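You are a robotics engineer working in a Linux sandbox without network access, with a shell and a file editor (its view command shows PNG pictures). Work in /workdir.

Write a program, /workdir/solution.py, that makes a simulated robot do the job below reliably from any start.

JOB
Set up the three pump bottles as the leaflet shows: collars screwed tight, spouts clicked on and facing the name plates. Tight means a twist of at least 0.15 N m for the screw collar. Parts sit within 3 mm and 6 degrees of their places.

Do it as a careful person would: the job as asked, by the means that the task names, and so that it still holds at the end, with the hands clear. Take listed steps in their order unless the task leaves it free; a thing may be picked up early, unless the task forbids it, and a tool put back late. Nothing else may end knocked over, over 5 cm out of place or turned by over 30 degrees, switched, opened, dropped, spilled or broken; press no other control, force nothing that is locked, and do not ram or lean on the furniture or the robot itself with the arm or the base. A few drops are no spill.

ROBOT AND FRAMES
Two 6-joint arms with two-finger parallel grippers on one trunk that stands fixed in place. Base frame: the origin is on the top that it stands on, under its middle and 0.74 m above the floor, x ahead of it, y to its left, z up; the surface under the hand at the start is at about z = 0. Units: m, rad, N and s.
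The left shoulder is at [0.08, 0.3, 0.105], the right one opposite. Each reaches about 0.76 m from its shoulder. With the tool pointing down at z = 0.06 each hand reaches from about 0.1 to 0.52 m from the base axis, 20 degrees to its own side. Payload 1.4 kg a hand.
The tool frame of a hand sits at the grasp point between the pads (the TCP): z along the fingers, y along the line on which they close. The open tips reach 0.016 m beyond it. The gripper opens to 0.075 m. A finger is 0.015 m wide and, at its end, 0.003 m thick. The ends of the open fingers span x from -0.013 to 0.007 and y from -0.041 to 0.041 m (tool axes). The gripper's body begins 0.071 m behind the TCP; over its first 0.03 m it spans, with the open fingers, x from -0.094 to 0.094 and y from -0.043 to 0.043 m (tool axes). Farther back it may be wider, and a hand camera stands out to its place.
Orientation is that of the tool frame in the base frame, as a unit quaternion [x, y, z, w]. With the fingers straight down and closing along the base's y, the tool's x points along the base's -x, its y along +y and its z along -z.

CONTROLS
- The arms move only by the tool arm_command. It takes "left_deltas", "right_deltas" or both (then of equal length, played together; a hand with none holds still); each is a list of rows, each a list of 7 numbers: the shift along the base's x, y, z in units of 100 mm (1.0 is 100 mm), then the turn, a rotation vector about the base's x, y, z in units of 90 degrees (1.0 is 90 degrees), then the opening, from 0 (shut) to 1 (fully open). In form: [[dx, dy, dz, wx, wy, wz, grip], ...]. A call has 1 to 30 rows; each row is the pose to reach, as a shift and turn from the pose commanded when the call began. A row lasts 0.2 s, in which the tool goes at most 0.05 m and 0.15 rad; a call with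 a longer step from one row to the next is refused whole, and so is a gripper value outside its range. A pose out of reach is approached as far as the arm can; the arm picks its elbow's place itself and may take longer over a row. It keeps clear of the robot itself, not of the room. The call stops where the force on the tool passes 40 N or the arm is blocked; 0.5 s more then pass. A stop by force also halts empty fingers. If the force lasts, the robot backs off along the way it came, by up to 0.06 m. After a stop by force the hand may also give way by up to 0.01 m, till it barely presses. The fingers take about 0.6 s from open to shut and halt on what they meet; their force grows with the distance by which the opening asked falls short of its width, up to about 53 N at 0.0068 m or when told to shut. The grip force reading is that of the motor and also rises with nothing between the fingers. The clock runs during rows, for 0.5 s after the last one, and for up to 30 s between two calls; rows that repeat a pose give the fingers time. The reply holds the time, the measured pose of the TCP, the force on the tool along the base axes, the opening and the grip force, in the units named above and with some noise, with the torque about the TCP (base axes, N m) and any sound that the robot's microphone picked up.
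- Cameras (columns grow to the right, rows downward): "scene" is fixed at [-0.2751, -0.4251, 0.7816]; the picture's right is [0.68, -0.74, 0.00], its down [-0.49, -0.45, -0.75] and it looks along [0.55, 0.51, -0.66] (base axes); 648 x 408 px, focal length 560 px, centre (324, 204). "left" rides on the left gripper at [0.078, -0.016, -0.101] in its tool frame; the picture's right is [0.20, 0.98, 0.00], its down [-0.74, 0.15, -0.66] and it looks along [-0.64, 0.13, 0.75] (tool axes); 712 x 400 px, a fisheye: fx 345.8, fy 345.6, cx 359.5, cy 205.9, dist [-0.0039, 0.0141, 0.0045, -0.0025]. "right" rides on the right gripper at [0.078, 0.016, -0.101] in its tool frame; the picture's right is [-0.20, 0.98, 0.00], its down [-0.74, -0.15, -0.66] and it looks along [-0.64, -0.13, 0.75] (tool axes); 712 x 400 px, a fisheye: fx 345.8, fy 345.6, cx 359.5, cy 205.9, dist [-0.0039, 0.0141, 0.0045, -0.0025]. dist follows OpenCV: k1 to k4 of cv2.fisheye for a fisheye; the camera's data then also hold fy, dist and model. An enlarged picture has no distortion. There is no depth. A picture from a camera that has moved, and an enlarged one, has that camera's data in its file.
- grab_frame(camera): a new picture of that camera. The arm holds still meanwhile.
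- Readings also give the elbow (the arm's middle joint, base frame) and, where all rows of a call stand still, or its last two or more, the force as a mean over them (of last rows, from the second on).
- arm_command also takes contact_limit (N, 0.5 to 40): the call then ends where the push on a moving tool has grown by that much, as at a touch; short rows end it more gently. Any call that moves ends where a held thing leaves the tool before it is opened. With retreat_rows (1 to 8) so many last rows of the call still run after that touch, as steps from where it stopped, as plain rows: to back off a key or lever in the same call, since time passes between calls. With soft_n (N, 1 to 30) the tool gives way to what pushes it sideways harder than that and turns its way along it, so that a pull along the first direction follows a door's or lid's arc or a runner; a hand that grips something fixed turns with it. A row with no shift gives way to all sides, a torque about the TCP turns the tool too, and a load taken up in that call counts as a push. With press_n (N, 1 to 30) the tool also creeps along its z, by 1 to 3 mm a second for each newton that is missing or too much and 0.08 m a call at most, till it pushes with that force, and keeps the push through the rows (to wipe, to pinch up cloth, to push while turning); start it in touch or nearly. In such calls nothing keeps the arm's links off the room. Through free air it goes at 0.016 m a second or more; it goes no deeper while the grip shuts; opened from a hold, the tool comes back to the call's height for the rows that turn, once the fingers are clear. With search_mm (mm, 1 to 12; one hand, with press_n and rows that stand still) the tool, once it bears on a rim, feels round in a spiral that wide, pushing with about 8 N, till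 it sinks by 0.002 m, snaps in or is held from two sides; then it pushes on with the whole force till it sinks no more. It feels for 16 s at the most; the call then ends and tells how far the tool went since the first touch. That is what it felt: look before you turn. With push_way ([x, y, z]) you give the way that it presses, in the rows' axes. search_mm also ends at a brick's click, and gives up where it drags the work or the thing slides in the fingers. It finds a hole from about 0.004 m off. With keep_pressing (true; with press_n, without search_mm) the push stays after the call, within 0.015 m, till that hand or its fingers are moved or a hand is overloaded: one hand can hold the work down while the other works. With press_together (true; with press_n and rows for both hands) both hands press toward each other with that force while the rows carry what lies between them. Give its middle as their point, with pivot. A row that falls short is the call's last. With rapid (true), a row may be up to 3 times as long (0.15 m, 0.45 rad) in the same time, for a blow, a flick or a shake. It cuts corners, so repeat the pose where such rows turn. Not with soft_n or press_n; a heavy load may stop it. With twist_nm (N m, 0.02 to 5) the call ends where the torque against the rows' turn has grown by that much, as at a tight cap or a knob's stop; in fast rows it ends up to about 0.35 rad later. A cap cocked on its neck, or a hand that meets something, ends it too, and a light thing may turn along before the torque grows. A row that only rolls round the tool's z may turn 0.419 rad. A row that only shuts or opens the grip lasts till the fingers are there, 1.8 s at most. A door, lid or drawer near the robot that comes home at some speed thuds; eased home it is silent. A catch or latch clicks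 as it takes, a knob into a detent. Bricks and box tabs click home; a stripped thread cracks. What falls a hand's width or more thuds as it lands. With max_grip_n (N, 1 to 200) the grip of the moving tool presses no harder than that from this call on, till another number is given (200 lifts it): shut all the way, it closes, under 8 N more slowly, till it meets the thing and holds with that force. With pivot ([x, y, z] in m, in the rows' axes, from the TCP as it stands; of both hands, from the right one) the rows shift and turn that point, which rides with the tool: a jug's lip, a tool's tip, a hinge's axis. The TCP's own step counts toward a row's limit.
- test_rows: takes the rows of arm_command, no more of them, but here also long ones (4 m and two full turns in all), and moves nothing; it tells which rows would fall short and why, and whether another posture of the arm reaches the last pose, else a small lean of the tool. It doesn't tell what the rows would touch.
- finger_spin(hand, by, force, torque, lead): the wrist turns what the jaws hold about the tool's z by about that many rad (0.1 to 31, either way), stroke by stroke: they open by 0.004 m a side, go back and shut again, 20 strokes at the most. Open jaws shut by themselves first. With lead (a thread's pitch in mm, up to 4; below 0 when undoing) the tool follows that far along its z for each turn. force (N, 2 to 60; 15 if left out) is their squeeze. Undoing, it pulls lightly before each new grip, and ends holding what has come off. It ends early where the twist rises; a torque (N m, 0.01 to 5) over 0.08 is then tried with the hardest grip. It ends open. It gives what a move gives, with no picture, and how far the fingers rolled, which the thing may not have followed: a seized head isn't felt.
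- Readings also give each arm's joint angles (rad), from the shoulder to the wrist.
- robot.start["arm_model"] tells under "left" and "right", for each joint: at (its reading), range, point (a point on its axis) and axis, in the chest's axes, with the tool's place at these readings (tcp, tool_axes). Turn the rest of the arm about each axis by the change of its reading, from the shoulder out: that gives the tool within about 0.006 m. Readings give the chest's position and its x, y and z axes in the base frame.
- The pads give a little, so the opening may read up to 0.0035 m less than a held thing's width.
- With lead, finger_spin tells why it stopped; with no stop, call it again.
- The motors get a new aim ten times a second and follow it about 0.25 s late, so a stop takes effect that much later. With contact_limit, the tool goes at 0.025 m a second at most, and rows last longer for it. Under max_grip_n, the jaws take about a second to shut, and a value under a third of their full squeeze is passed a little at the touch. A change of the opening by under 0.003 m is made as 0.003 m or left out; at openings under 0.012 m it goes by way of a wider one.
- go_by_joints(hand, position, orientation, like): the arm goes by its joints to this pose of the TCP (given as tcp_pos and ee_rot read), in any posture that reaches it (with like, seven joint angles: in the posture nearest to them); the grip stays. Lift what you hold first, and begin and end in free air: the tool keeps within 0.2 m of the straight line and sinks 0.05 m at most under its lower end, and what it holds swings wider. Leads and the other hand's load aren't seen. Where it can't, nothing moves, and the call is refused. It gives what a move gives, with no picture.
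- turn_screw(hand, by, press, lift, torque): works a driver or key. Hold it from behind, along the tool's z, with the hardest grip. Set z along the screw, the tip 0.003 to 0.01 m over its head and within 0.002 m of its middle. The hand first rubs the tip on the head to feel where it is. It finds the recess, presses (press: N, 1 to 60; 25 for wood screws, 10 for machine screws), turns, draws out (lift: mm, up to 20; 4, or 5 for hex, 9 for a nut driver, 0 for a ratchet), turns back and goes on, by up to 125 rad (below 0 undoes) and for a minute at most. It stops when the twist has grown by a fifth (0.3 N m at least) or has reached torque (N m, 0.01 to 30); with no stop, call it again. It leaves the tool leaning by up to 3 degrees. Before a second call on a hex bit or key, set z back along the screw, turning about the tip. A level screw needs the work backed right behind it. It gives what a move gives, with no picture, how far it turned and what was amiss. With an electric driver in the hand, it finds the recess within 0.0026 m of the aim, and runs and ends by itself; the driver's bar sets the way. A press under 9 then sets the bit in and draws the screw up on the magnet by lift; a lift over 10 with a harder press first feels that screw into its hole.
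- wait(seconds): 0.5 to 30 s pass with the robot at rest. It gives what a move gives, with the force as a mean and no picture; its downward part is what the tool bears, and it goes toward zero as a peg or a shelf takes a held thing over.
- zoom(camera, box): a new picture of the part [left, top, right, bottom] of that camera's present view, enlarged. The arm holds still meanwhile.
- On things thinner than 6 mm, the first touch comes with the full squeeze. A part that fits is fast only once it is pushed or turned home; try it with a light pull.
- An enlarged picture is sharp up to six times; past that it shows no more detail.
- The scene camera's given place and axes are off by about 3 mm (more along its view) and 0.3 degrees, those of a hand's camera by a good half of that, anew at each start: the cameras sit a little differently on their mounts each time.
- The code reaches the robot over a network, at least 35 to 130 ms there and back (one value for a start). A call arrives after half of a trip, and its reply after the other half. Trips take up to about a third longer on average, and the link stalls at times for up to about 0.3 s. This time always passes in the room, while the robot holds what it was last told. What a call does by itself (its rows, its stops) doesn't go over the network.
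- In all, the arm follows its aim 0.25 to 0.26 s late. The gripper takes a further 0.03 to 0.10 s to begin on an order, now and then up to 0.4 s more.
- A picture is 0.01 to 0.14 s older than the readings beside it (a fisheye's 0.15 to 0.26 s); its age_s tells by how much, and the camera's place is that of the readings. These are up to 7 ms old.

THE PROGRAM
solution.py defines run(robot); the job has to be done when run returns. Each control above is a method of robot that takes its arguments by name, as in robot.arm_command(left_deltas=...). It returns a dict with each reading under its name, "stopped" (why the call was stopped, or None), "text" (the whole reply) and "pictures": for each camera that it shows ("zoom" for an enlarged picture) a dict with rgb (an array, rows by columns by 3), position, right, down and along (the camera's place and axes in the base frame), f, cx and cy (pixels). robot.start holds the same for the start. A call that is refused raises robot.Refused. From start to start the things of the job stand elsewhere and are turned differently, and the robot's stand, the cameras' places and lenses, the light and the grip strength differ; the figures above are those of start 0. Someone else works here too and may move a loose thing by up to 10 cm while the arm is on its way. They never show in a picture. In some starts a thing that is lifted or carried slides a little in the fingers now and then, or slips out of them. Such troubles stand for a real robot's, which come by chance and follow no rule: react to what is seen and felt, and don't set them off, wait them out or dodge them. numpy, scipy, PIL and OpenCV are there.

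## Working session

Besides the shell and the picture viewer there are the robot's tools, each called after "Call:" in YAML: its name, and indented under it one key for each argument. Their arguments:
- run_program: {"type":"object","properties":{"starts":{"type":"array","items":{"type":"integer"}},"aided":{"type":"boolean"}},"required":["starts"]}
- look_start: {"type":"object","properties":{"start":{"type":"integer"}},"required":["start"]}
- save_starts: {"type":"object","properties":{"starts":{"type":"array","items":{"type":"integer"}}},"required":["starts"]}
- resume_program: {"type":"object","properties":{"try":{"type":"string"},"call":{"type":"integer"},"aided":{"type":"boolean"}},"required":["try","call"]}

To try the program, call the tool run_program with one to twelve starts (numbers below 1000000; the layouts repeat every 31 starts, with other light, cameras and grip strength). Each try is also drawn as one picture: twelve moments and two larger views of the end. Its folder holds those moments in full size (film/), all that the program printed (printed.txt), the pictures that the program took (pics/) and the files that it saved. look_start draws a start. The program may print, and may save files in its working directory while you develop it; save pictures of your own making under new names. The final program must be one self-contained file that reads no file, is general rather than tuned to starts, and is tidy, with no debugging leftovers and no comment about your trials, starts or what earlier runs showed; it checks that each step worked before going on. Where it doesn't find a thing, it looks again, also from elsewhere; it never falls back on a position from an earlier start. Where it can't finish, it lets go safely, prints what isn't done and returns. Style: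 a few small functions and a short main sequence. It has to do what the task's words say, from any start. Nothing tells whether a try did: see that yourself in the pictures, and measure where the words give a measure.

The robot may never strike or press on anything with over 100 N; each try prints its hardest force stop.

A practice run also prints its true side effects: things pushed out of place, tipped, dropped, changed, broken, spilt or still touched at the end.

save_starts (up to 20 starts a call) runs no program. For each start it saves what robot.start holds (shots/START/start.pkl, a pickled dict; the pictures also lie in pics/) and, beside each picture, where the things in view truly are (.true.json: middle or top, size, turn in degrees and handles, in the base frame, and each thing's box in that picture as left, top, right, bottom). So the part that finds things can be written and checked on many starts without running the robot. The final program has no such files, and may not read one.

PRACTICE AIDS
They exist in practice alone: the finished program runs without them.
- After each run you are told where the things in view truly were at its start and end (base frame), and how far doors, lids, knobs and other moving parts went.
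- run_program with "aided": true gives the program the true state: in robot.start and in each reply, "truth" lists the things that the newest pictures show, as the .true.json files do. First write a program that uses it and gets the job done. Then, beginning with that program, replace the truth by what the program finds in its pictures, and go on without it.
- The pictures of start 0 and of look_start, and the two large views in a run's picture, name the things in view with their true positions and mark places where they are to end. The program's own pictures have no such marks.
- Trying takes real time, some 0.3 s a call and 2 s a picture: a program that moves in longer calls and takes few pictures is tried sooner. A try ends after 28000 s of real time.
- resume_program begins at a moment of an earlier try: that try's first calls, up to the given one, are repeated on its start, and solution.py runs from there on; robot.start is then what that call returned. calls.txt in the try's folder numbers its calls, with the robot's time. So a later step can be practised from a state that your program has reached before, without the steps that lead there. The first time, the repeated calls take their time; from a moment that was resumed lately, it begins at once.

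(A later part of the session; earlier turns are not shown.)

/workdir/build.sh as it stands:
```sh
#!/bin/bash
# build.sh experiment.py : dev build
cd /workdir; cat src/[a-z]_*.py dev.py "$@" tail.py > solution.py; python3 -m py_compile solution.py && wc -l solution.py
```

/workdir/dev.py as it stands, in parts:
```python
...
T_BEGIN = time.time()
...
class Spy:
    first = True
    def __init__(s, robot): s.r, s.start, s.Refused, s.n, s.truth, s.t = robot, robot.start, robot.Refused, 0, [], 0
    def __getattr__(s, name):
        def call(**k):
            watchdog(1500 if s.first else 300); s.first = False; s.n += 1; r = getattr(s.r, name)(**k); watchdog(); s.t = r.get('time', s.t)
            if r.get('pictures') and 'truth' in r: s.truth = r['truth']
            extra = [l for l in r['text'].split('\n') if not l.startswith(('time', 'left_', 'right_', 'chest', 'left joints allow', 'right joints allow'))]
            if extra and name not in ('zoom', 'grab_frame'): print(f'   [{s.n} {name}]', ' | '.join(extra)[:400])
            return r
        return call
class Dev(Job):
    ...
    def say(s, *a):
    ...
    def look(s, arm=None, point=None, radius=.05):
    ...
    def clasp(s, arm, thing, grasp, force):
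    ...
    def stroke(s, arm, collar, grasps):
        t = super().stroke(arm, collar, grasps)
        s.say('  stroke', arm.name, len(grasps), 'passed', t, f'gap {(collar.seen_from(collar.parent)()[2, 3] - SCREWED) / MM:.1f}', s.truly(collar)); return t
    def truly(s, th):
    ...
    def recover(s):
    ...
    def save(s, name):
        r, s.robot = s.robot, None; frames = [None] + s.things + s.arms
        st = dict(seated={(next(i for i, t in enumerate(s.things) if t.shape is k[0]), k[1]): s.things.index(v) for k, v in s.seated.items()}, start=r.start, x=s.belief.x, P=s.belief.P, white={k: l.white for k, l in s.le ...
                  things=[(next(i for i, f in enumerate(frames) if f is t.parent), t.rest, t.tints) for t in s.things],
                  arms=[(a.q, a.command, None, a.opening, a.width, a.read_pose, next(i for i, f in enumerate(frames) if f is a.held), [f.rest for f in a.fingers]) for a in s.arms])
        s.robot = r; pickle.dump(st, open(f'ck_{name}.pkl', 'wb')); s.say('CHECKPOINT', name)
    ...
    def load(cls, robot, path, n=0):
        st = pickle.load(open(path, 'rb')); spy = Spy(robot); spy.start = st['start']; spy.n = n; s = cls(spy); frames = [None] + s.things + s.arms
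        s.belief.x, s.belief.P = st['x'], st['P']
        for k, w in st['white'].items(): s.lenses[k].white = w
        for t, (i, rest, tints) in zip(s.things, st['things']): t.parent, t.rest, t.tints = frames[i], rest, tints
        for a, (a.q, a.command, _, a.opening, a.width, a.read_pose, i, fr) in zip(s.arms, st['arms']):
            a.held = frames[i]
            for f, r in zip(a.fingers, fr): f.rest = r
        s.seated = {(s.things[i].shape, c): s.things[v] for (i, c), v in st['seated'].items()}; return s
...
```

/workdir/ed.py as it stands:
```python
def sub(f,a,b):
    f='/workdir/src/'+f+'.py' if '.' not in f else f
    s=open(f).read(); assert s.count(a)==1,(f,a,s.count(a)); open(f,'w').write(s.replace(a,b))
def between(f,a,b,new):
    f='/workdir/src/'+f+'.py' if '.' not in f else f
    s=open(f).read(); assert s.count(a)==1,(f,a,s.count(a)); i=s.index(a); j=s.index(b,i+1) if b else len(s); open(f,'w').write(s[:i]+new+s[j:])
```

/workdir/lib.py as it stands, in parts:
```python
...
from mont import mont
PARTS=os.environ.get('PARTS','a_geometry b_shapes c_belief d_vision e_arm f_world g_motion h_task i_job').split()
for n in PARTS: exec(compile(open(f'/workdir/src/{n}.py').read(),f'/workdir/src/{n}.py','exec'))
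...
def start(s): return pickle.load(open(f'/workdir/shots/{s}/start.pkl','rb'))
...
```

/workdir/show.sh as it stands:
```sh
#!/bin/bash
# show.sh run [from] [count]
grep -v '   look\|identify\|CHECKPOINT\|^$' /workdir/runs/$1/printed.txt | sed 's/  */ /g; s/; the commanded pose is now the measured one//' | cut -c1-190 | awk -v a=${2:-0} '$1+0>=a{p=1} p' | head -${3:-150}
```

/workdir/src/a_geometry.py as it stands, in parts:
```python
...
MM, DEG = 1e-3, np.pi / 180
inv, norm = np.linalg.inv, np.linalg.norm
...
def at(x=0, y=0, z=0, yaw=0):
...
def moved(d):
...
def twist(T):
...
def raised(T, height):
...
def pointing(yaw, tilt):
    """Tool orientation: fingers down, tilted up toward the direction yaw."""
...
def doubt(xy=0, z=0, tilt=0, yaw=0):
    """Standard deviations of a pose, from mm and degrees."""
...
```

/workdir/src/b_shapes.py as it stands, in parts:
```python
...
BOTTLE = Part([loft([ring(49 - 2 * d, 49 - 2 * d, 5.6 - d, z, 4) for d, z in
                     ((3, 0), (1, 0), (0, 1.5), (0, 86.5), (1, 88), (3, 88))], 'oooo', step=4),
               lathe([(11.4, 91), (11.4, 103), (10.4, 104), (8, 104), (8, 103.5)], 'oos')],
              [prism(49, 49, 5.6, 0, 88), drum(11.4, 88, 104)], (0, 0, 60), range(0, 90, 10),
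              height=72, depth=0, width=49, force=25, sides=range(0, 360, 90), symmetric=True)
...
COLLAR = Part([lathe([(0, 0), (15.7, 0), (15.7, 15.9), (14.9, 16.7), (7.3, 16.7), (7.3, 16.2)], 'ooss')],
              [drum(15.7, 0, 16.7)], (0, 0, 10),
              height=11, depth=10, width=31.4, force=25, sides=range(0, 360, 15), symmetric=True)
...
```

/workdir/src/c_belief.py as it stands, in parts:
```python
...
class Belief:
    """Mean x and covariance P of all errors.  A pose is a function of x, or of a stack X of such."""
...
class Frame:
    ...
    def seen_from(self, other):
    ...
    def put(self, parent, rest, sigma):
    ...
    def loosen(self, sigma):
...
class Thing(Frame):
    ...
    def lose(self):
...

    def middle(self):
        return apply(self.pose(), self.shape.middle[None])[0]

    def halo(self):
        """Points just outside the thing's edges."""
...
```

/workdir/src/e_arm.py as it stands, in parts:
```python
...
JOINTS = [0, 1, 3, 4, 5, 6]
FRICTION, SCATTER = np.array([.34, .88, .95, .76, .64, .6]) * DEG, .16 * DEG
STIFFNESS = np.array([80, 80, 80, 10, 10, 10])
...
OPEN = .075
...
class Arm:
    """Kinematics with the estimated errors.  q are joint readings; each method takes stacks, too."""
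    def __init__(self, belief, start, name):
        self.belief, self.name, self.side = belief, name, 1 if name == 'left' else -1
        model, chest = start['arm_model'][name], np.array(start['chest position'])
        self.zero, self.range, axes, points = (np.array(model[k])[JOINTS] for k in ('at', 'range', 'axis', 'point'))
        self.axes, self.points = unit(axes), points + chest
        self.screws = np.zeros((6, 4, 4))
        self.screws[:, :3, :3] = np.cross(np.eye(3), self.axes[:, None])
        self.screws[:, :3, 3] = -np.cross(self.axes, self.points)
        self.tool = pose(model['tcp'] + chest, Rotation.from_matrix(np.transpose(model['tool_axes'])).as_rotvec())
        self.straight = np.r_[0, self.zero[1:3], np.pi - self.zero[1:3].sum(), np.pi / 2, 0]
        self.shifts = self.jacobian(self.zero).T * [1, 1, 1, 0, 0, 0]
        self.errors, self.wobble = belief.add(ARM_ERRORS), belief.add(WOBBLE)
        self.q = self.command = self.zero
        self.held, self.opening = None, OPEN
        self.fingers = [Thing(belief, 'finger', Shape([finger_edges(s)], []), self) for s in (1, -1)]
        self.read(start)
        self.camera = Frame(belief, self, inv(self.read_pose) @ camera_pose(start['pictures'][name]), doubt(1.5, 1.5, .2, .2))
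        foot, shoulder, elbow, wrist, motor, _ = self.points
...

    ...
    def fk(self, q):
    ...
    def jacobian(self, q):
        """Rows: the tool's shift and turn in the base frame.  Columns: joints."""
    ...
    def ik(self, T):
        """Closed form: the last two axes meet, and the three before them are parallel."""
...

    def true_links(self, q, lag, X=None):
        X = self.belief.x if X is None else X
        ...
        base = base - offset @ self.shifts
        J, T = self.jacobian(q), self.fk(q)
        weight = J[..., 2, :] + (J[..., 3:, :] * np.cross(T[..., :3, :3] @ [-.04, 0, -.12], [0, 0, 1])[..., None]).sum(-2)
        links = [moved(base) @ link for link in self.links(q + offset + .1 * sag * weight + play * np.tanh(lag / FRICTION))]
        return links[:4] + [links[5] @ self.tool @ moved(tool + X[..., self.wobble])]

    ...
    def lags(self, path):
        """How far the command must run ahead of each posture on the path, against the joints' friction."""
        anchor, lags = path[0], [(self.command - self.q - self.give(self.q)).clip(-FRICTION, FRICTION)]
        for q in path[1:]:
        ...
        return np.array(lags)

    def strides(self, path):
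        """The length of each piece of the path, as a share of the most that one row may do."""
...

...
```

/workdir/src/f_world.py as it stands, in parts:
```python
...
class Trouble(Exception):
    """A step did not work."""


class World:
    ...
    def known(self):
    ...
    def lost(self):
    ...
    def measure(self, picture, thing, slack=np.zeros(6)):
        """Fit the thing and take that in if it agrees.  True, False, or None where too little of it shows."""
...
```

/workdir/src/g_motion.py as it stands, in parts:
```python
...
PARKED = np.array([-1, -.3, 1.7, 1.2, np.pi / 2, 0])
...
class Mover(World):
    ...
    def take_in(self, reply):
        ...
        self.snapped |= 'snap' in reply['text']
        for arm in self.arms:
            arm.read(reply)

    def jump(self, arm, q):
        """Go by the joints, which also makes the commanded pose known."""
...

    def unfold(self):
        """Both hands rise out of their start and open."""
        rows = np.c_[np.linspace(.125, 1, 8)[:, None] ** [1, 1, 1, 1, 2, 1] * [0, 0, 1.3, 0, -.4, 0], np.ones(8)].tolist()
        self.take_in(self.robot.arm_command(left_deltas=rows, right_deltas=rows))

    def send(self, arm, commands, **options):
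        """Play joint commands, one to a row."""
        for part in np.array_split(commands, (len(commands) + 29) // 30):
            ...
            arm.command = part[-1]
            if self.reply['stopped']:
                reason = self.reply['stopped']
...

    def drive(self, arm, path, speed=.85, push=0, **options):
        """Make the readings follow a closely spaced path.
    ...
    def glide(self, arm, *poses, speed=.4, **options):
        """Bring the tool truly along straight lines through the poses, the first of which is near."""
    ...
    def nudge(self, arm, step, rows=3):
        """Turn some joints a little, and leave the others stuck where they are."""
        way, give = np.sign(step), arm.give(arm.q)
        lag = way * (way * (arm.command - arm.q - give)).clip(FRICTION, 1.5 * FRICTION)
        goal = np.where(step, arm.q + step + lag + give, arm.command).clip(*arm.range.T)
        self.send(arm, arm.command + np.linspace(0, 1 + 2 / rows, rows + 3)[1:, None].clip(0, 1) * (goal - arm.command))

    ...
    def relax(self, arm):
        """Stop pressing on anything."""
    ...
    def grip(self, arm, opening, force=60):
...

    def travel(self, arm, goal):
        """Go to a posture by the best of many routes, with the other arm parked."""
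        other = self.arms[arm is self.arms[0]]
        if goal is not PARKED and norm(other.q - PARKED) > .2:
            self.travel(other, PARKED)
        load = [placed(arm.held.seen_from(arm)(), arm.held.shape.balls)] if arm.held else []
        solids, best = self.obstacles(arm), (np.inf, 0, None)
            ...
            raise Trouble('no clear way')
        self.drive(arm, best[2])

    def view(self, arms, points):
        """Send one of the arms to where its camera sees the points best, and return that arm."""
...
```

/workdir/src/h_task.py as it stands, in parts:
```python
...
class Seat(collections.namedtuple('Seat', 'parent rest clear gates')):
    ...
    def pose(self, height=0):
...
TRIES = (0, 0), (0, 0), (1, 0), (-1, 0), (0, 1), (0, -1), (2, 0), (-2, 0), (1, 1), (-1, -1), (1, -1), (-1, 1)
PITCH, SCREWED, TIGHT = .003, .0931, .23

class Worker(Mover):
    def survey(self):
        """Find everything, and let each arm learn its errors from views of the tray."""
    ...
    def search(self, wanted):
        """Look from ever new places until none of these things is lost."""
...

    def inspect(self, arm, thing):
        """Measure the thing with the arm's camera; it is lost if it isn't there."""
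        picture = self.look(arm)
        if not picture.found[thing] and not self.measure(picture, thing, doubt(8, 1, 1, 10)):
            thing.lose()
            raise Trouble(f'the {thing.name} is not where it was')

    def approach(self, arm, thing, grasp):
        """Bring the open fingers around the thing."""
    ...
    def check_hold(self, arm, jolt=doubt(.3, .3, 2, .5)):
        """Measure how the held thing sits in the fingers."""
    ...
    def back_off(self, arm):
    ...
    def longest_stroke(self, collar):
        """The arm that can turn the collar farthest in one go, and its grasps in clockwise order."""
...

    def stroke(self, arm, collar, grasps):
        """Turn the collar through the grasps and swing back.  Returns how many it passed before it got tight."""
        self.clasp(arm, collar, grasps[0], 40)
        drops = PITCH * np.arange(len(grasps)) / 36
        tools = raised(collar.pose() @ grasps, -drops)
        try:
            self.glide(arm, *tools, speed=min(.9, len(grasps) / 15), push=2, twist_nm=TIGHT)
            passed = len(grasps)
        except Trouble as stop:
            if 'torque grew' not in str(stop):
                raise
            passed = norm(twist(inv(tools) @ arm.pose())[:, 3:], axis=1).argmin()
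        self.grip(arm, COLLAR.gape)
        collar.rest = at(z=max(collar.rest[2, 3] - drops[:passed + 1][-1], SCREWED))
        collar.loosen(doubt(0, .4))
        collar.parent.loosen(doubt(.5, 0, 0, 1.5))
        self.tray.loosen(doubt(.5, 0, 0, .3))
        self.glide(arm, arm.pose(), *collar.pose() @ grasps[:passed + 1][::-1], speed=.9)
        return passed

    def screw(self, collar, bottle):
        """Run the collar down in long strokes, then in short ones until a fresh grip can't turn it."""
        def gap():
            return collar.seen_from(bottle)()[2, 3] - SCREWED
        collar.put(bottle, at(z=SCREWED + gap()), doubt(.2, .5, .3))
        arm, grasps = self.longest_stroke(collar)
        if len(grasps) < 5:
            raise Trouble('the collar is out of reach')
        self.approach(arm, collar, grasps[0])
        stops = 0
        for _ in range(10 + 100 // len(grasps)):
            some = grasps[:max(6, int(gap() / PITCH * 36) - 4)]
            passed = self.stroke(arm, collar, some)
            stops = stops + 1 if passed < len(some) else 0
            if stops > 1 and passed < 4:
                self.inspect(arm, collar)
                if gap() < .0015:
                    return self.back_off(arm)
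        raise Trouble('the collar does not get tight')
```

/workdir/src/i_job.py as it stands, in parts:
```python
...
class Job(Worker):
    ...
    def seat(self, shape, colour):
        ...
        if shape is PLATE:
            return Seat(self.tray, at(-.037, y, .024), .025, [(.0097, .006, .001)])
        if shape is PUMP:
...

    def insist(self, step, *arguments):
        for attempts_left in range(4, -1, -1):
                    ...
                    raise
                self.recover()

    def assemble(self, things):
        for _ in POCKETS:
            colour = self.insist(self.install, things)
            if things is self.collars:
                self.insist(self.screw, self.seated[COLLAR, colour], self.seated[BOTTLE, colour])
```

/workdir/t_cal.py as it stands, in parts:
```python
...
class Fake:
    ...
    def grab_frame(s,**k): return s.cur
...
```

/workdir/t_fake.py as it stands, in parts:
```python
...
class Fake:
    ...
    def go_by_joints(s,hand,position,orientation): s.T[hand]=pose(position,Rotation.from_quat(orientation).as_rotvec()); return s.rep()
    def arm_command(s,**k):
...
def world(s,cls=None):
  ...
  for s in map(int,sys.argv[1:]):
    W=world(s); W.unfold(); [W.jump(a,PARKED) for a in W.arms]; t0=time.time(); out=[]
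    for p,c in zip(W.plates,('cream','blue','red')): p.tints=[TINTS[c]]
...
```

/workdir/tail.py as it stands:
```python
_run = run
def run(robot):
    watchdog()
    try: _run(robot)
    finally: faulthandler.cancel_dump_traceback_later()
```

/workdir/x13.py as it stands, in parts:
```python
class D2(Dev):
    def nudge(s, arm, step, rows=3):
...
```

Call:
run_program:
  starts: [7]
  aided: true

```text
start 7: the program ran to its end; ended at 133 s after 59 calls; force stops 0; side effects: none; picture: runs/027_start7/film.png
truly, at the start (base frame, m): blue square bottle middle [0.175, -0.174, 0.052], turned 12.0 degrees; white pump middle [0.42, 0.214, 0.072], turned 93.0 degrees; blue name plate middle [0.361, 0.139, 0.024], turned -87.0 degrees; cream square bottle middle [0.451, -0.023, 0.052], turned 163.0 degrees; white pump middle [0.358, 0.211, 0.072], turned 93.0 degrees; cream name plate middle [0.299, 0.136, 0.024], turned -87.0 degrees; red square bottle middle [0.289, -0.33, 0.052], turned 94.0 degrees; white pump middle [0.296, 0.208, 0.072], turned 93.0 degrees; red name plate middle [0.423, 0.142, 0.024], turned -87.0 degrees; screw collar middle [0.131, -0.015, 0.008], turned 103.0 degrees; pump spout middle [0.158, 0.184, 0.011], turned 120.0 degrees; screw collar middle [0.127, 0.062, 0.008], turned -85.0 degrees; pump spout middle [0.235, -0.08, 0.011], turned 124.0 degrees; screw collar middle [0.487, 0.118, 0.008], turned -75.0 degrees; pump spout middle [0.352, -0.238, 0.011], turned 23.0 degrees; medium hair roller middle [0.363, 0.311, 0.031], turned 90.0 degrees
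truly, at the end (base frame, m): blue square bottle middle [0.175, -0.174, 0.052], turned 12.0 degrees; white pump middle [0.42, 0.213, 0.072], turned 93.0 degrees; blue name plate middle [0.361, 0.139, 0.024], turned -87.0 degrees; cream square bottle middle [0.451, -0.023, 0.052], turned 163.0 degrees; white pump middle [0.358, 0.211, 0.072], turned 93.0 degrees; cream name plate middle [0.299, 0.136, 0.024], turned -87.0 degrees; red square bottle middle [0.289, -0.33, 0.052], turned 94.0 degrees; white pump middle [0.295, 0.209, 0.072], turned 95.0 degrees; red name plate middle [0.423, 0.142, 0.024], turned -87.0 degrees; screw collar middle [0.131, -0.015, 0.008], turned 103.0 degrees; pump spout middle [0.158, 0.184, 0.011], turned 120.0 degrees; screw collar middle [0.127, 0.062, 0.008], turned -85.0 degrees; pump spout middle [0.235, -0.08, 0.011], turned 124.0 degrees; screw collar middle [0.487, 0.118, 0.008], turned -75.0 degrees; pump spout middle [0.352, -0.238, 0.011], turned 23.0 degrees; drying rack middle [0.36, 0.168, 0.049], turned 93.0 degrees
fresh centre [-0.01  0.08  0.18  0.27 -0.08  0.22]
jump to q centre [-0.11  0.34  0.46  0.65 -0.4   0.21]
jump to command centre [-0.16  0.48  0.13  0.74 -0.48  0.24]
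spoilt centre [-0.14  0.4   0.38  2.09  1.03  1.79]
jump to q centre [-0.29  0.81  0.85  1.17 -1.04  0.37]
spoilt, long jump centre [-0.14 -0.18  0.08 -0.26 -0.02 -0.2 ]
   [33 arm_command] stopped in row 17 (left hand): the torque grew by the amount asked; the commanded pose is now the measured one
stop lag [-0.2 -0.2  0.2 -0.2 -0.1 -0.1] F [-0. -0.  1.] w 75.0
after twist stop centre [ 0.1   0.1  -0.19  0.31 -0.78  0.23]
after twist stop centre [-0.07 -0.02 -0.16  0.2  -0.03  0.05]
   [44 arm_command] stopped in row 7 (left hand): the torque grew by the amount asked; the commanded pose is now the measured one
stop lag [-0.   0.  -0.   0.  -0.   0.1] F [ 0. -0.  1.] w 75.0
after twist stop centre [-0.17  0.37  0.27  0.54 -0.34  0.2 ]
long jump centre [ 0.14 -0.01 -0.27  0.07  0.07  0.11]
creep [ 0.11 -0.    0.07  0.03  0.13  0.1 ] [0.37 0.59 0.88 0.59 0.77 0.53]
creep [0.08 0.06 0.03 0.09 0.06 0.1 ] [0.4  0.53 0.92 0.53 0.84 0.54]
creep [0.11 0.02 0.13 0.02 0.05 0.01] [0.37 0.56 0.82 0.61 0.85 0.63]
creep [ 0.16 -0.07  0.36 -0.19  0.13  0.03] [0.32 0.66 0.59 0.82 0.78 0.6 ]
```

```bash
cd /workdir && cat > t_nudge3.py <<'E'
from lib import *
A={n:Arm(Belief(),start(7),n) for n in('left','right')}
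def moments(a,q):
    J,T=a.jacobian(q),a.fk(q)
    return J[...,2,:]+(J[...,3:,:]*np.cross(T[...,:3,:3]@[-.04,0,-.12],[0,0,1])[...,None]).sum(-2)
for f in ('025_start7','025_start12','026_start7'):
  for name,R in pickle.load(open(f'runs/{f}/nudges.pkl','rb')):
    step,q0,c0,q1,c1,give=np.degrees(R).transpose(1,0,2); lag=c1-q1-give; dq=q1-q0
    b=np.array([[lag[(s*step[:,j]>0)&(s*dq[:,j]>.1),j].mean() for j in range(6)] for s in(1,-1)])
    print(name[0],'w',moments(A[name],R[:,3].mean(0)).round(2),'half',(b[0]-b[1])/2,'mid',(b[0]+b[1])/2)
E
python3 t_nudge3.py
```

```text
l w [ 0.   -0.3  -0.3  -0.05  0.02  0.  ] half [0.34 0.94 0.77 0.85 0.82 0.68] mid [ 0.02 -0.15  0.1   0.07  0.   -0.08]
l w [ 0.   -0.29 -0.28 -0.03 -0.    0.  ] half [0.43 0.94 0.9  0.78 0.58 0.58] mid [ 0.06 -0.12  0.03  0.1  -0.02  0.04]
r w [ 0.   -0.28 -0.29 -0.05  0.02 -0.  ] half [0.45 0.9  0.9  0.91 0.86 0.6 ] mid [ 0.04  0.02 -0.14  0.15 -0.03  0.05]
r w [ 0.   -0.28 -0.29 -0.05 -0.   -0.  ] half [0.37 0.9  0.98 0.71 0.58 0.64] mid [ 0.1   0.03 -0.11  0.11  0.16  0.07]
l w [ 0.   -0.29 -0.29 -0.05  0.02  0.  ] half [0.35 0.95 0.89 0.79 0.98 0.49] mid [ 0.06 -0.   -0.11  0.16  0.05 -0.01]
l w [ 0.   -0.28 -0.28 -0.03 -0.    0.  ] half [0.41 0.92 0.89 0.71 0.68 0.45] mid [-0.01 -0.01 -0.11  0.08  0.08  0.03]
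r w [ 0.   -0.28 -0.29 -0.05  0.02 -0.  ] half [0.32 0.84 0.91 1.01 0.88 0.67] mid [-0.02 -0.04 -0.06  0.06 -0.07 -0.13]
r w [ 0.   -0.29 -0.28 -0.05  0.   -0.  ] half [0.37 0.93 0.95 0.91 0.71 0.71] mid [-0.    0.02 -0.18  0.16 -0.03  0.06]
l w [ 0.   -0.43 -0.28 -0.03  0.02 -0.  ] half [0.31 1.38 0.81 0.85 0.87 0.63] mid [-0.01 -0.04  0.17 -0.06 -0.07  0.03]
l w [ 0.   -0.37 -0.28 -0.04  0.02 -0.  ] half [0.34 1.18 0.68 0.83 0.8  0.64] mid [-0.01 -0.12  0.1   0.13 -0.06  0.01]
```

```bash
cd /workdir && cp -r src old/src_$(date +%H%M) && python3 - <<'E'
from ed import *
# friction that grows with load
sub('e_arm',"FRICTION, SCATTER = np.array([.34, .88, .95, .76, .64, .6]) * DEG, .16 * DEG","FRICTION, SCATTER = np.array([.36, .75, .85, .75, .63, .6]) * DEG, .16 * DEG")
sub('e_arm','''        J, T = self.jacobian(q), self.fk(q)
        weight = J[..., 2, :] + (J[..., 3:, :] * np.cross(T[..., :3, :3] @ [-.04, 0, -.12], [0, 0, 1])[..., None]).sum(-2)
        links = [moved(base) @ link for link in self.links(q + offset + .1 * sag * weight + play * np.tanh(lag / FRICTION))]
''','''        error = offset + .1 * sag * self.levers(q) + play * np.tanh(lag / FRICTION)
        links = [moved(base) @ link for link in self.links(q + error)]
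''')
sub('e_arm','''    def true_links(self, q, lag, X=None):''','''    def levers(self, q):
        """The lever of the hand's weight about each joint."""
        J, T = self.jacobian(q), self.fk(q)
        return J[..., 2, :] + (J[..., 3:, :] * np.cross(T[..., :3, :3] @ [-.04, 0, -.12], [0, 0, 1])[..., None]).sum(-2)

    def friction(self, q):
        """The lag at which each joint breaks free, which grows with its load."""
        loaded = [0, 0, 0, .55, .63, 0] + [0, 3.2, 0, 6, 12, 0] * abs(self.levers(q))
        return (loaded * DEG).clip(FRICTION, [1.5, 2.2, 1, 1.2, 1.5, 1] * FRICTION)

    def true_links(self, q, lag, X=None):''')
between('e_arm','''        anchor, lags = path[0], [(self.command''','''    def strides(''','''        frictions = self.friction(path)
        anchor, ways = path[0], [((self.command - self.q - self.give(self.q)) / frictions[0]).clip(-1, 1)]
        for q in path[1:]:
            turning = abs(q - anchor) > .12 * DEG
            ways.append(np.where(turning, np.sign(q - anchor), ways[-1]))
            anchor = np.where(turning, q, anchor)
        return ways * frictions

''')
sub('e_arm',"self.held, self.opening = None, OPEN","self.held, self.opening, self.adrift = None, OPEN, True")
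between('g_motion','''        way, give = np.sign(step), arm.give(arm.q)''','''        self.send(arm, arm.command + np.linspace(0, 1 + 2 / rows''','''        way, rest, friction = np.sign(step), arm.q + arm.give(arm.q), arm.friction(arm.q)
        lag = arm.command - rest
        lag = np.where(step, way * (way * lag).clip(friction, 1.5 * friction), lag * [1, 1, .4, .4, .4, .4])
        goal = (rest + step + lag).clip(*arm.range.T)
''')
between('g_motion','''    def jump(self, arm, q):''','''    def unfold(''','''    def jump(self, arm):
        """Go to the parking place by the joints, which also makes the commanded pose known."""
        T = arm.fk(PARKED)
        orientation = Rotation.from_matrix(T[:3, :3]).as_quat().tolist()
        self.take_in(self.robot.go_by_joints(hand=arm.name, position=T[:3, 3].tolist(), orientation=orientation))
        arm.command, arm.adrift = PARKED, False

''')
sub('g_motion','''        self.take_in(self.robot.arm_command(left_deltas=rows, right_deltas=rows))
''','''        self.take_in(self.robot.arm_command(left_deltas=rows, right_deltas=rows))
        for arm in self.arms:
            self.jump(arm)
''')
sub('g_motion','Both hands rise out of their start and open.','Both hands rise out of their start, open and park.')
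sub('h_task','''        for arm in self.arms:
            self.jump(arm, PARKED)
''','')
between('g_motion',"            if self.reply['stopped']:",'''    def drive(''','''            if self.reply['stopped'] or 'out of reach' in self.reply['text']:
                arm.command, arm.adrift = arm.q, True
            if self.reply['stopped']:
                raise Trouble(self.reply['stopped'])

''')
sub('g_motion','''    def travel(self, arm, goal):
        """Go to a posture by the best of many routes, with the other arm parked."""
        other = self.arms[arm is self.arms[0]]
        if goal is not PARKED and norm(other.q - PARKED) > .2:
            self.travel(other, PARKED)
''','''    def park(self, arm):
        if arm.adrift:
            self.drive(arm, self.route(arm, PARKED + [.1, .1, 0, 0, 0, 0]))
            self.jump(arm)
        elif norm(arm.q - PARKED) > .2:
            self.drive(arm, self.route(arm, PARKED))

    def travel(self, arm, goal):
        """Go to a posture, with the other arm parked."""
        self.park(self.arms[arm is self.arms[0]])
        if arm.adrift:
            self.park(arm)
        self.drive(arm, self.route(arm, goal))

    def route(self, arm, goal):
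        """The best of many paths to a posture."""
''')
sub('g_motion','        self.drive(arm, best[2])\n','        return best[2]\n')
sub('i_job',"at(-.037, y, .024), .025, [(.0097, .006, .001)]","at(-.037, y, .022), .027, [(.0117, .006, .001)]")
# screwing
between('h_task','    def stroke(self, arm, collar, grasps):',None,'''    def stroke(self, arm, collar, grasps):
        """Turn the collar through the grasps and swing back.  True if it resisted with a tight twist."""
        self.clasp(arm, collar, grasps[0], 45)
        drops = PITCH * np.arange(len(grasps)) / 36
        tools, tight = raised(collar.pose() @ grasps, -drops), False
        try:
            self.glide(arm, *tools, speed=np.clip(len(grasps) / 15, .4, .9), push=2, twist_nm=TIGHT)
        except Trouble as stop:
            tight = 'torque grew' in str(stop)
            if not tight:
                raise
        reached = norm(twist(inv(tools) @ arm.pose())[:, 3:], axis=1).argmin()
        self.grip(arm, COLLAR.gape)
        collar.rest = at(z=max(collar.rest[2, 3] - drops[reached], SCREWED))
        collar.loosen(doubt(0, .4))
        collar.parent.loosen(doubt(.5, 0, 0, 1.5))
        self.tray.loosen(doubt(.5, 0, 0, .3))
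        self.glide(arm, arm.pose(), *collar.pose() @ grasps[reached::-1], speed=.9)
        return tight

    def screw(self, collar, bottle):
        """Run the collar down in long strokes, then in short ones until two grips in a row find it tight."""
        def gap():
            return collar.seen_from(bottle)()[2, 3] - SCREWED
        collar.put(bottle, at(z=SCREWED + gap()), doubt(.2, .5, .3))
        arm, grasps = self.longest_stroke(collar)
        if len(grasps) < 5:
            raise Trouble('the collar is out of reach')
        self.approach(arm, collar, grasps[0])
        tight = False
        for _ in range(10 + 100 // len(grasps)):
            count = 4 if tight else max(6, int(gap() / PITCH * 36) - 3)
            was_tight, tight = tight, self.stroke(arm, collar, grasps[:count])
            if was_tight and tight:
                self.inspect(arm, collar)
                if gap() < .0015:
                    return self.back_off(arm)
        raise Trouble('the collar does not get tight')
''')
sub('h_task',"SCREWED, TIGHT = .003, .0931, .23","SCREWED, TIGHT = .003, .0928, .21")
between('h_task','    def inspect(self, arm, thing):','    def approach(','''    def spot(self, arm, thing):
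        """Measure the thing with the arm's camera.  False if it isn't about where it should be."""
        for point in None, thing.middle():
            picture = self.look(arm, point, .07)
            if picture.found[thing] or self.measure(picture, thing, doubt(8, 1, 1, 10)):
                return True
        return False

    def inspect(self, arm, thing):
        if not self.spot(arm, thing):
            raise Trouble(f'the {thing.name} is not where it was', thing)

''')
sub('f_world','''    """A step did not work."""
''','''    """A step did not work, maybe since a thing is missing."""

    def __init__(self, text, missing=None):
        super().__init__(text)
        self.missing = missing
''')
sub('h_task','''        self.look(arm)
        self.check_hold(arm)
        return seat''','''        if seat.parent:
            self.inspect(arm, seat.parent.base())
        else:
            self.look(arm)
        self.check_hold(arm)
        return seat''')
sub('c_belief','''    def middle(self):''','''    def base(self):
        """What stands on the table: the thing itself, or the one that bears it."""
        return self.parent.base() if isinstance(self.parent, Thing) else self

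    def middle(self):''')
sub('i_job','''    def insist(self, step''','''    def verify(self, thing):
        """Look for a missing thing from a good place.  What isn't there, it or what bears it, is lost."""
        arm = self.view([arm for arm in self.arms if arm.held] or self.arms, thing.halo())
        for suspect in thing.base(), thing:
            if not self.spot(arm, suspect):
                return suspect.lose()

    def insist(self, step''')
sub('i_job','''                self.recover()
''','''                self.recover()
                if trouble.missing:
                    self.verify(trouble.missing)
''')
sub('i_job','''    def assemble(self, things):''','''    def tighten(self, colour):
        self.search(self.things)
        self.screw(self.seated[COLLAR, colour], self.seated[BOTTLE, colour])

    def assemble(self, things):''')
sub('i_job',"self.insist(self.screw, self.seated[COLLAR, colour], self.seated[BOTTLE, colour])","self.insist(self.tighten, colour)")
# dev
sub('dev.py',"s.say('  stroke', arm.name, len(grasps), 'passed', t,","s.say('  stroke', arm.name[0], len(grasps), t, 'Tz/grip', s.robot.twisted,")
sub('dev.py',"            extra = [l for l","""            if 'twist_nm' in k: h = 'left' if 'left_deltas' in k else 'right'; s.twisted = r[h + '_ft_torque'][2], r[h + '_gripper_force']
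            s.log.append((s.n, name, k, {a: b for a, b in r.items() if a not in ('pictures', 'text')}))
            extra = [l for l""")
sub('dev.py',"    first = True\n","    first, log = True, []\n")
sub('dev.py',"arms=[(a.q, a.command, None,","arms=[(a.q, a.command, a.adrift,")
sub('dev.py',"for a, (a.q, a.command, _,","for a, (a.q, a.command, a.adrift,")
E
cat >> dev.py <<'E'
    def finish(s):
        s.robot.grab_frame(camera='scene'); pickle.dump(s.robot.log, open('log.pkl', 'wb'))
        for t in s.robot.truth:
            if any(k in t['name'] for k in ('bottle', 'pump', 'collar', 'plate')): print('FINAL', t['name'], (np.array(t['centre']) / MM).round(), f"foot {t['foot_top_z'][0] * 1e3:.0f} yaw {t['yaw']:.0f} tilt {t['tilt']}")
        print('\n' * 1500); s.say('END', 'cpu', round(time.process_time()), 'real', round(time.time() - T_BEGIN))
E
cat > x10.py <<'E'
def run(robot):
    w = Dev(Spy(robot))
    try:
        w.survey(); w.save('survey')
        for things in w.bottles, w.pumps, w.collars, w.spouts, w.plates:
            w.assemble(things)
        for arm in w.arms: w.park(arm)
    except Exception:
        traceback.print_exc(file=sys.stdout)
    w.finish()
E
sed -i "s/\[W.jump(a,PARKED) for a in W.arms\]; //" t_fake.py
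./build.sh x10.py && python3 t_fake.py 2 && python3 - <<'E'
from t_fake import *
W=world(2); W.unfold(); a=W.arms[0]; a.adrift=True
W.travel(a,a.ik(at(.3,.1,.16)@pointing(0,.5))); W.glide(a,a.pose(),raised(a.pose(),.02)); W.nudge(a,np.array([0,.01,0,0,.01,0])); W.relax(a); W.park(a); print(a.q, a.friction(a.q)/DEG)
E
```

```text
1519 solution.py
2 bR10:1.4 bR20:1.9 bR10:2.0 pL30:2.6 pL30:3.0 pL42:4.4 cR20:2.0 (r14) cL20:2.1 (l13) cL20:3.3 (r13) sR20:2.5 sL-30:3.1 sL42:4.7 nL42:4.0 nL42:4.1 nL42:4.7 11s
[-1.01 -0.31  1.71  1.21  1.56 -0.01] [0.36 0.75 0.85 0.89 0.63 0.6 ]
```

Call:
run_program:
  starts: [2,0]
  aided: true

```text
start 2: the program ran to its end; ended at 294 s after 172 calls; force stops 0; side effects: pump core is still touched; picture: runs/028_start2/film.png
truly, at the start (base frame, m): blue square bottle middle [0.101, -0.109, 0.052], turned -127.0 degrees; white pump middle [0.468, 0.215, 0.072], turned 91.0 degrees; blue name plate middle [0.407, 0.142, 0.024], turned -89.0 degrees; cream square bottle middle [0.457, -0.285, 0.052], turned -145.0 degrees; white pump middle [0.406, 0.214, 0.072], turned 91.0 degrees; cream name plate middle [0.345, 0.141, 0.024], turned -89.0 degrees; red square bottle middle [0.326, -0.197, 0.052], turned -2.0 degrees; white pump middle [0.344, 0.213, 0.072], turned 91.0 degrees; red name plate middle [0.469, 0.143, 0.024], turned -89.0 degrees; screw collar middle [0.171, -0.062, 0.008], turned 71.0 degrees; pump spout middle [0.185, 0.169, 0.011], turned 122.0 degrees; screw collar middle [0.465, 0.062, 0.008], turned 137.0 degrees; pump spout middle [0.486, -0.014, 0.011], turned 165.0 degrees; screw collar middle [0.269, 0.132, 0.008], turned 31.0 degrees; pump spout middle [0.496, -0.101,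 0.011], turned -46.0 degrees; medium hair roller middle [0.363, 0.311, 0.031], turned 90.0 degrees
truly, at the end (base frame, m): blue square bottle middle [0.353, 0.035, 0.06], turned -91.0 degrees; blue name plate middle [0.407, 0.142, 0.024], turned -89.0 degrees; cream square bottle middle [0.353, -0.041, 0.06], turned -90.0 degrees; white pump middle [0.354, -0.04, 0.189], turned 45.0 degrees; cream name plate middle [0.345, 0.141, 0.024], turned -89.0 degrees; red square bottle middle [0.353, -0.116, 0.06], turned 0.0 degrees; white pump middle [0.353, 0.035, 0.086], turned 75.0 degrees; red name plate middle [0.469, 0.142, 0.024], turned -89.0 degrees; screw collar middle [0.171, -0.062, 0.008], turned 71.0 degrees; pump spout middle [0.185, 0.169, 0.011], turned 122.0 degrees; screw collar middle [0.465, 0.062, 0.008], turned 137.0 degrees; pump spout middle [0.486, -0.014, 0.011], turned 165.0 degrees; screw collar middle [0.269, 0.132, 0.008], turned 31.0 degrees; pump spout middle [0.496, -0.101, 0.011], turned -46.0 degrees; bottle caddy middle [0.34, -0.04, 0.017], turned -90.0 degrees; orange bath cup middle [0.125, -0.525, 0.017], turned 90.0 degrees
rouble: out of reach
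FINAL blue square bottle [353.  35.  60.] foot 8 yaw -91 tilt 0
FINAL white pump [468. 214.  72.] foot 10 yaw 91 tilt 0
FINAL blue name plate [407. 142.  24.] foot 8 yaw -89 tilt 0
FINAL cream square bottle [353. -41.  60.] foot 8 yaw -90 tilt 0
FINAL white pump [354. -40. 189.] foot 127 yaw 45 tilt 0
FINAL cream name plate [345. 141.  24.] foot 8 yaw -89 tilt 0
FINAL red square bottle [ 353. -116.   60.] foot 8 yaw 0 tilt 0
FINAL white pump [353.  35.  86.] foot 24 yaw 75 tilt 0
FINAL red name plate [469. 142.  24.] foot 8 yaw -89 tilt 0
FINAL screw collar [171. -62.   8.] foot 0 yaw 71 tilt 0
FINAL pump spout [185. 169.  11.] foot 0 yaw 122 tilt 0
FINAL screw collar [465.  62.   8.] foot 0 yaw 137 tilt 0
FINAL pump spout [486. -14.  11.] foot 0 yaw 165 tilt 0
FINAL screw collar [269. 132.   8.] foot 0 yaw 31 tilt 0
FINAL pump spout [ 496. -101.   11.] foot 0 yaw -46 tilt 0
FINAL bottle caddy [340. -40.  17.] foot 0 yaw -90 tilt 0














































































































































































































































































































































































































































































































































































































































































































































































































































































































































































































































































































































































































































































































































































































































































































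














































 172  292.8 END cpu 77 real 348

start 0: the program ran to its end; ended at 233 s after 131 calls; force stops 0; side effects: pump core is still touched; picture: runs/028_start0/film.png
truly, at the start (base frame, m): blue square bottle middle [0.226, 0.111, 0.052], turned 122.0 degrees; white pump middle [0.383, 0.303, 0.072], turned 75.0 degrees; blue name plate middle [0.305, 0.249, 0.024], turned -105.0 degrees; cream square bottle middle [0.247, -0.179, 0.052], turned -118.0 degrees; white pump middle [0.323, 0.319, 0.072], turned 75.0 degrees; cream name plate middle [0.245, 0.265, 0.024], turned -105.0 degrees; red square bottle middle [0.455, -0.064, 0.052], turned -16.0 degrees; white pump middle [0.263, 0.335, 0.072], turned 76.0 degrees; red name plate middle [0.365, 0.234, 0.024], turned -105.0 degrees; screw collar middle [0.171, 0.042, 0.008], turned 179.0 degrees; pump spout middle [0.474, 0.039, 0.011], turned 159.0 degrees; screw collar middle [0.557, 0.34, 0.008], turned -139.0 degrees; pump spout middle [0.22, -0.024, 0.011], turned 119.0 degrees; pump spout middle [0.349, -0.209, 0.011], turned 90.0 degrees; drying rack middle [0.312, 0.278, 0.049], turned 75.0 degrees; medium hair roller middle [0.363, 0.411, 0.031], turned 90.0 degrees
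truly, at the end (base frame, m): blue square bottle middle [0.353, 0.136, 0.06], turned 90.0 degrees; white pump middle [0.383, 0.303, 0.072], turned 75.0 degrees; blue name plate middle [0.305, 0.249, 0.024], turned -105.0 degrees; cream square bottle middle [0.353, 0.059, 0.06], turned 0.0 degrees; white pump middle [0.323, 0.319, 0.072], turned 75.0 degrees; cream name plate middle [0.245, 0.265, 0.024], turned -105.0 degrees; red square bottle middle [0.353, -0.016, 0.06], turned 1.0 degrees; white pump middle [0.349, 0.139, 0.188], turned 30.0 degrees; red name plate middle [0.365, 0.234, 0.024], turned -105.0 degrees; screw collar middle [0.171, 0.042, 0.008], turned 179.0 degrees; pump spout middle [0.474, 0.039, 0.011], turned 159.0 degrees; screw collar middle [0.557, 0.34, 0.008], turned -139.0 degrees; pump spout middle [0.22, -0.024, 0.011], turned 119.0 degrees; pump spout middle [0.349, -0.209, 0.011], turned 90.0 degrees; red bath cup middle [0.25, -0.52, 0.017], turned 90.0 degrees; blue bath cup middle [0.125, -0.535, 0.017], turned 90.0 degrees
915, in glide
    raise Trouble('out of reach')
<run_path>.Trouble: out of reach
FINAL blue square bottle [353. 136.  60.] foot 8 yaw 90 tilt 0
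FINAL white pump [383. 303.  72.] foot 10 yaw 75 tilt 0
FINAL blue name plate [305. 249.  24.] foot 8 yaw -105 tilt 0
FINAL cream square bottle [353.  59.  60.] foot 8 yaw 0 tilt 0
FINAL white pump [323. 319.  72.] foot 10 yaw 75 tilt 0
FINAL cream name plate [245. 265.  24.] foot 8 yaw -105 tilt 0
FINAL red square bottle [353. -16.  60.] foot 8 yaw 1 tilt 0
FINAL white pump [349. 139. 188.] foot 126 yaw 30 tilt 1
FINAL red name plate [365. 234.  24.] foot 8 yaw -105 tilt 0
FINAL screw collar [171.  42.   8.] foot 0 yaw 179 tilt 0
FINAL pump spout [474.  39.  11.] foot 0 yaw 159 tilt 0
FINAL screw collar [557. 340.   8.] foot 0 yaw -139 tilt 0
FINAL pump spout [220. -24.  11.] foot 0 yaw 119 tilt 0
FINAL screw collar [ 54. 170.   8.] foot 0 yaw -4 tilt 0
FINAL pump spout [ 349. -209.   11.] foot 0 yaw 90 tilt 0





























































































































































































































































































































































































































































































































































































































































































































































































































































































































































































































































































































































































































































































































































































































































































































































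 131  231.4 END cpu 68 real 277
```

```bash
cd /workdir; ./show.sh 028_start2 0 400 | grep -v 'clasp\|STEP\|lowered\|press\|stopped in' | sed 's/ est \[.*//' | cut -c1-130
```

```text
 33 69.0 PICK bottle [ 99. -109. -0.] left tilt 10 cpu 33
 54 105.7 lined [0. 0.] [-0.2 -1.2 3.8 -0.3 -0.3 0.1] | TRUE [356. 35. 89.] foot 37 yaw -90 tilt 0
 56 109.2 entered [ 0.7 0.9 -7.1 1.3 -1.3 -0.2] | TRUE [355. 35. 78.] foot 25 yaw -91 tilt 2
 62 117.6 SITS bottle [ 0.4 0.8 -0.1 -0.3 -0.2 0.2] | TRUE [353. 35. 60.] foot 8 yaw -91 tilt 0
 62 117.6 PICK bottle [ 323. -197. -0.] right tilt 10 cpu 42
 82 149.2 lined [0. 0.] [ 0.3 0.6 3.2 -0.1 0.3 -0.1] | TRUE [ 355. -114. 89.] foot 36 yaw 0 tilt 1
 85 154.4 entered [-1.7 -0.4 -8.8 -1.1 2.3 -0.1] | TRUE [ 355. -115. 77.] foot 23 yaw 0 tilt 3
 91 162.9 SITS bottle [-1.1 -0.9 -0.2 -0.2 -0.1 -0.7] | TRUE [ 353. -116. 60.] foot 8 yaw 0 tilt 0
 91 162.9 PICK bottle [ 455. -286. -0.] right tilt 20 cpu 49
 113 196.3 lined [0. 0.] [ 0.7 -1.5 5.1 -0.3 0.3 -0.4] | TRUE [355. -38. 90.] foot 38 yaw -90 tilt 1
 115 199.4 entered [-1.6 1. -7.5 1.3 2.1 -0.5] | TRUE [354. -39. 78.] foot 25 yaw -90 tilt 3
 121 208.6 SITS bottle [-1.5 1. 0.3 0.1 -0.3 0.3] | TRUE [353. -41. 60.] foot 8 yaw -90 tilt 0
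 121 208.6 PICK pump [342. 213. 10.] left tilt 30 cpu 60
 144 251.0 lined [0. 0.] [ 0.1 0.2 5.1 0.3 -0.1 -0. ] | TRUE [353. 36. 179.] foot 117 yaw 74 tilt 0
 146 254.0 entered [-4.3 3.9 -8.3 3.1 4.3 0. ] | TRUE [354. 35. 165.] foot 103 yaw 74 tilt 2
 159 273.1 SITS pump [-1.3 0.6 0.5 0.1 0.1 -0. ] | TRUE [353. 35. 86.] foot 24 yaw 75 tilt 0
 159 273.1 PICK pump [404. 213. 10.] left tilt 30 cpu 74
Trouble: the tray is not where it was
 at ['insist:1378', 'install:1350', 'move:1259', 'carry:1192', 'inspect:1133']
Traceback (most recent call last):
 File "solution.py", line 1378, in insist
 return step(*arguments)
 File "solution.py", line 1350, in install
 self.move(thing, self.seat(shape, colour))
 ~~~~~~~~~^^^^^^^^^^^^^^^^^^^^^^^^^^^^^^^^^
 File "solution.py", line 1259, in move
 seat = self.carry(arm, seat)
 File "solution.py", line 1192, in carry
 self.inspect(arm, seat.parent.base())
 ~~~~~~~~~~~~^^^^^^^^^^^^^^^^^^^^^^^^^
 File "solution.py", line 1133, in inspect
 raise Trouble(f'the {thing.name} is not where it was', thing)
<run_path>.Trouble: the tray is not where it was
During handling of the above exception, another exception occurred:
Traceback (most recent call last):
 File "solution.py", line 1510, in run
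 w.assemble(things)
 ~~~~~~~~~~^^^^^^^^
 File "solution.py", line 1393, in assemble
 colour = self.insist(self.install, things)
 File "solution.py", line 1473, in insist
 File "solution.py", line 1383, in insist
 self.recover()
 ~~~~~~~~~~~~^^
 File "solution.py", line 1475, in recover
 print(' at', [f'{f.name}:{f.lineno}' for f in traceback.extract_tb(sys.exc_info()[2])]); super().recover()
 ~~~~~~~~~~~~~~~^^
 File "solution.py", line 1363, in recover
 self.glide(arm, arm.pose(), raised(arm.pose(), thing.shape.rise), speed=.3)
 ~~~~~~~~~~^^^^^^^^^^^^^^^^^^^^^^^^^^^^^^^^^^^^^^^^^^^^^^^^^^^^^^^^^^^^^^^^^
 File "solution.py", line 915, in glide
 raise Trouble('out of reach')
<run_path>.Trouble: out of reach
FINAL blue square bottle [353. 35. 60.] foot 8 yaw -91 tilt 0
FINAL white pump [468. 214. 72.] foot 10 yaw 91 tilt 0
FINAL blue name plate [407. 142. 24.] foot 8 yaw -89 tilt 0
FINAL cream square bottle [353. -41. 60.] foot 8 yaw -90 tilt 0
FINAL white pump [354. -40. 189.] foot 127 yaw 45 tilt 0
FINAL cream name plate [345. 141. 24.] foot 8 yaw -89 tilt 0
FINAL red square bottle [ 353. -116. 60.] foot 8 yaw 0 tilt 0
FINAL white pump [353. 35. 86.] foot 24 yaw 75 tilt 0
FINAL red name plate [469. 142. 24.] foot 8 yaw -89 tilt 0
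FINAL screw collar [171. -62. 8.] foot 0 yaw 71 tilt 0
FINAL pump spout [185. 169. 11.] foot 0 yaw 122 tilt 0
FINAL screw collar [465. 62. 8.] foot 0 yaw 137 tilt 0
FINAL pump spout [486. -14. 11.] foot 0 yaw 165 tilt 0
FINAL screw collar [269. 132. 8.] foot 0 yaw 31 tilt 0
FINAL pump spout [ 496. -101. 11.] foot 0 yaw -46 tilt 0
FINAL bottle caddy [340. -40. 17.] foot 0 yaw -90 tilt 0
 172 292.8 END cpu 77 real 348
```

```bash
cd /workdir && sed -i "s/print('\\\\n' \* 1500); //" dev.py && grep -n "print('.n' " dev.py; grep -B6 -m1 '^Trouble' runs/028_start2/printed.txt | cut -c1-200; grep -B5 -m1 '^Trouble' runs/028_start0/printed.txt | cut -c1-200; cd runs; ls 028_start2/o*.jpg | tail -3;  ls 028_start0/o*.jpg | tail -3; python3 ../mont.py /tmp/m.jpg 2 .8 $(ls 028_start2/o*.jpg | tail -2) $(ls 028_start0/o*.jpg | tail -2)
```

```text
 164   look l w [ 0.2 -0.2 -0.2 -0.   0.   0. ] tr73? fi88 fi88 ra60 bo85 pu67 pu75 co89 sp72 sp75 na96 na100
 165  285.2   clasp [-0.1  0.2  1.2 -0.2 -0.4 -0.4] w 13.0
 166   look l z [ 0.1 -0.1  0.1  0.  -0.  -0. ] fi100 fi100 ra57 pu74 pu71 na97 na100
 168   look l z [-0.   0.  -0.1 -0.1  0.1 -0.1] fi89 fi97 ra75 pu84 pu78 na96
 170   look l w [-0.2  0.  -0.2 -0.1  0.   0.2] tr63? fi84 fi98 bo75 pu75 sp58 sp60
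 171   look l z [ 0.1 -0.5  0.2  0.   0.1 -0.1] fi88 bo47? bo93 pu88 sp78 sp83
Trouble: the tray is not where it was
 124  224.0   clasp [-0.6 -0.1 -0.9 -0.3 -0.8  0.6] w 12.6
 125   look l z [ 0.1  0.4  0.2 -0.   0.  -0.1] fi100 fi98 ra79 pu77 pu66 pu73 na100 na92
 127   look l z [ 1.6  0.  -0.1  0.   0.1 -0.1] fi91 fi98 ra87 pu84 pu90 pu81 co92 na97
 129   look l w [ 3.7 -0.3 -1.3 -0.   0.4 -0.1] tr83? fi88 fi98 ra100 bo85 bo74 bo93 pu76 pu92 co88 sp82 sp83
 130   look l z [ 0.1  0.   0.   0.  -0.   0. ] bo63 bo56 bo89 pu90 sp80
Trouble: the tray is not where it was
028_start2/o0168.jpg
028_start2/o0170.jpg
028_start2/o0171.jpg
028_start0/o0127.jpg
028_start0/o0129.jpg
028_start0/o0130.jpg
```

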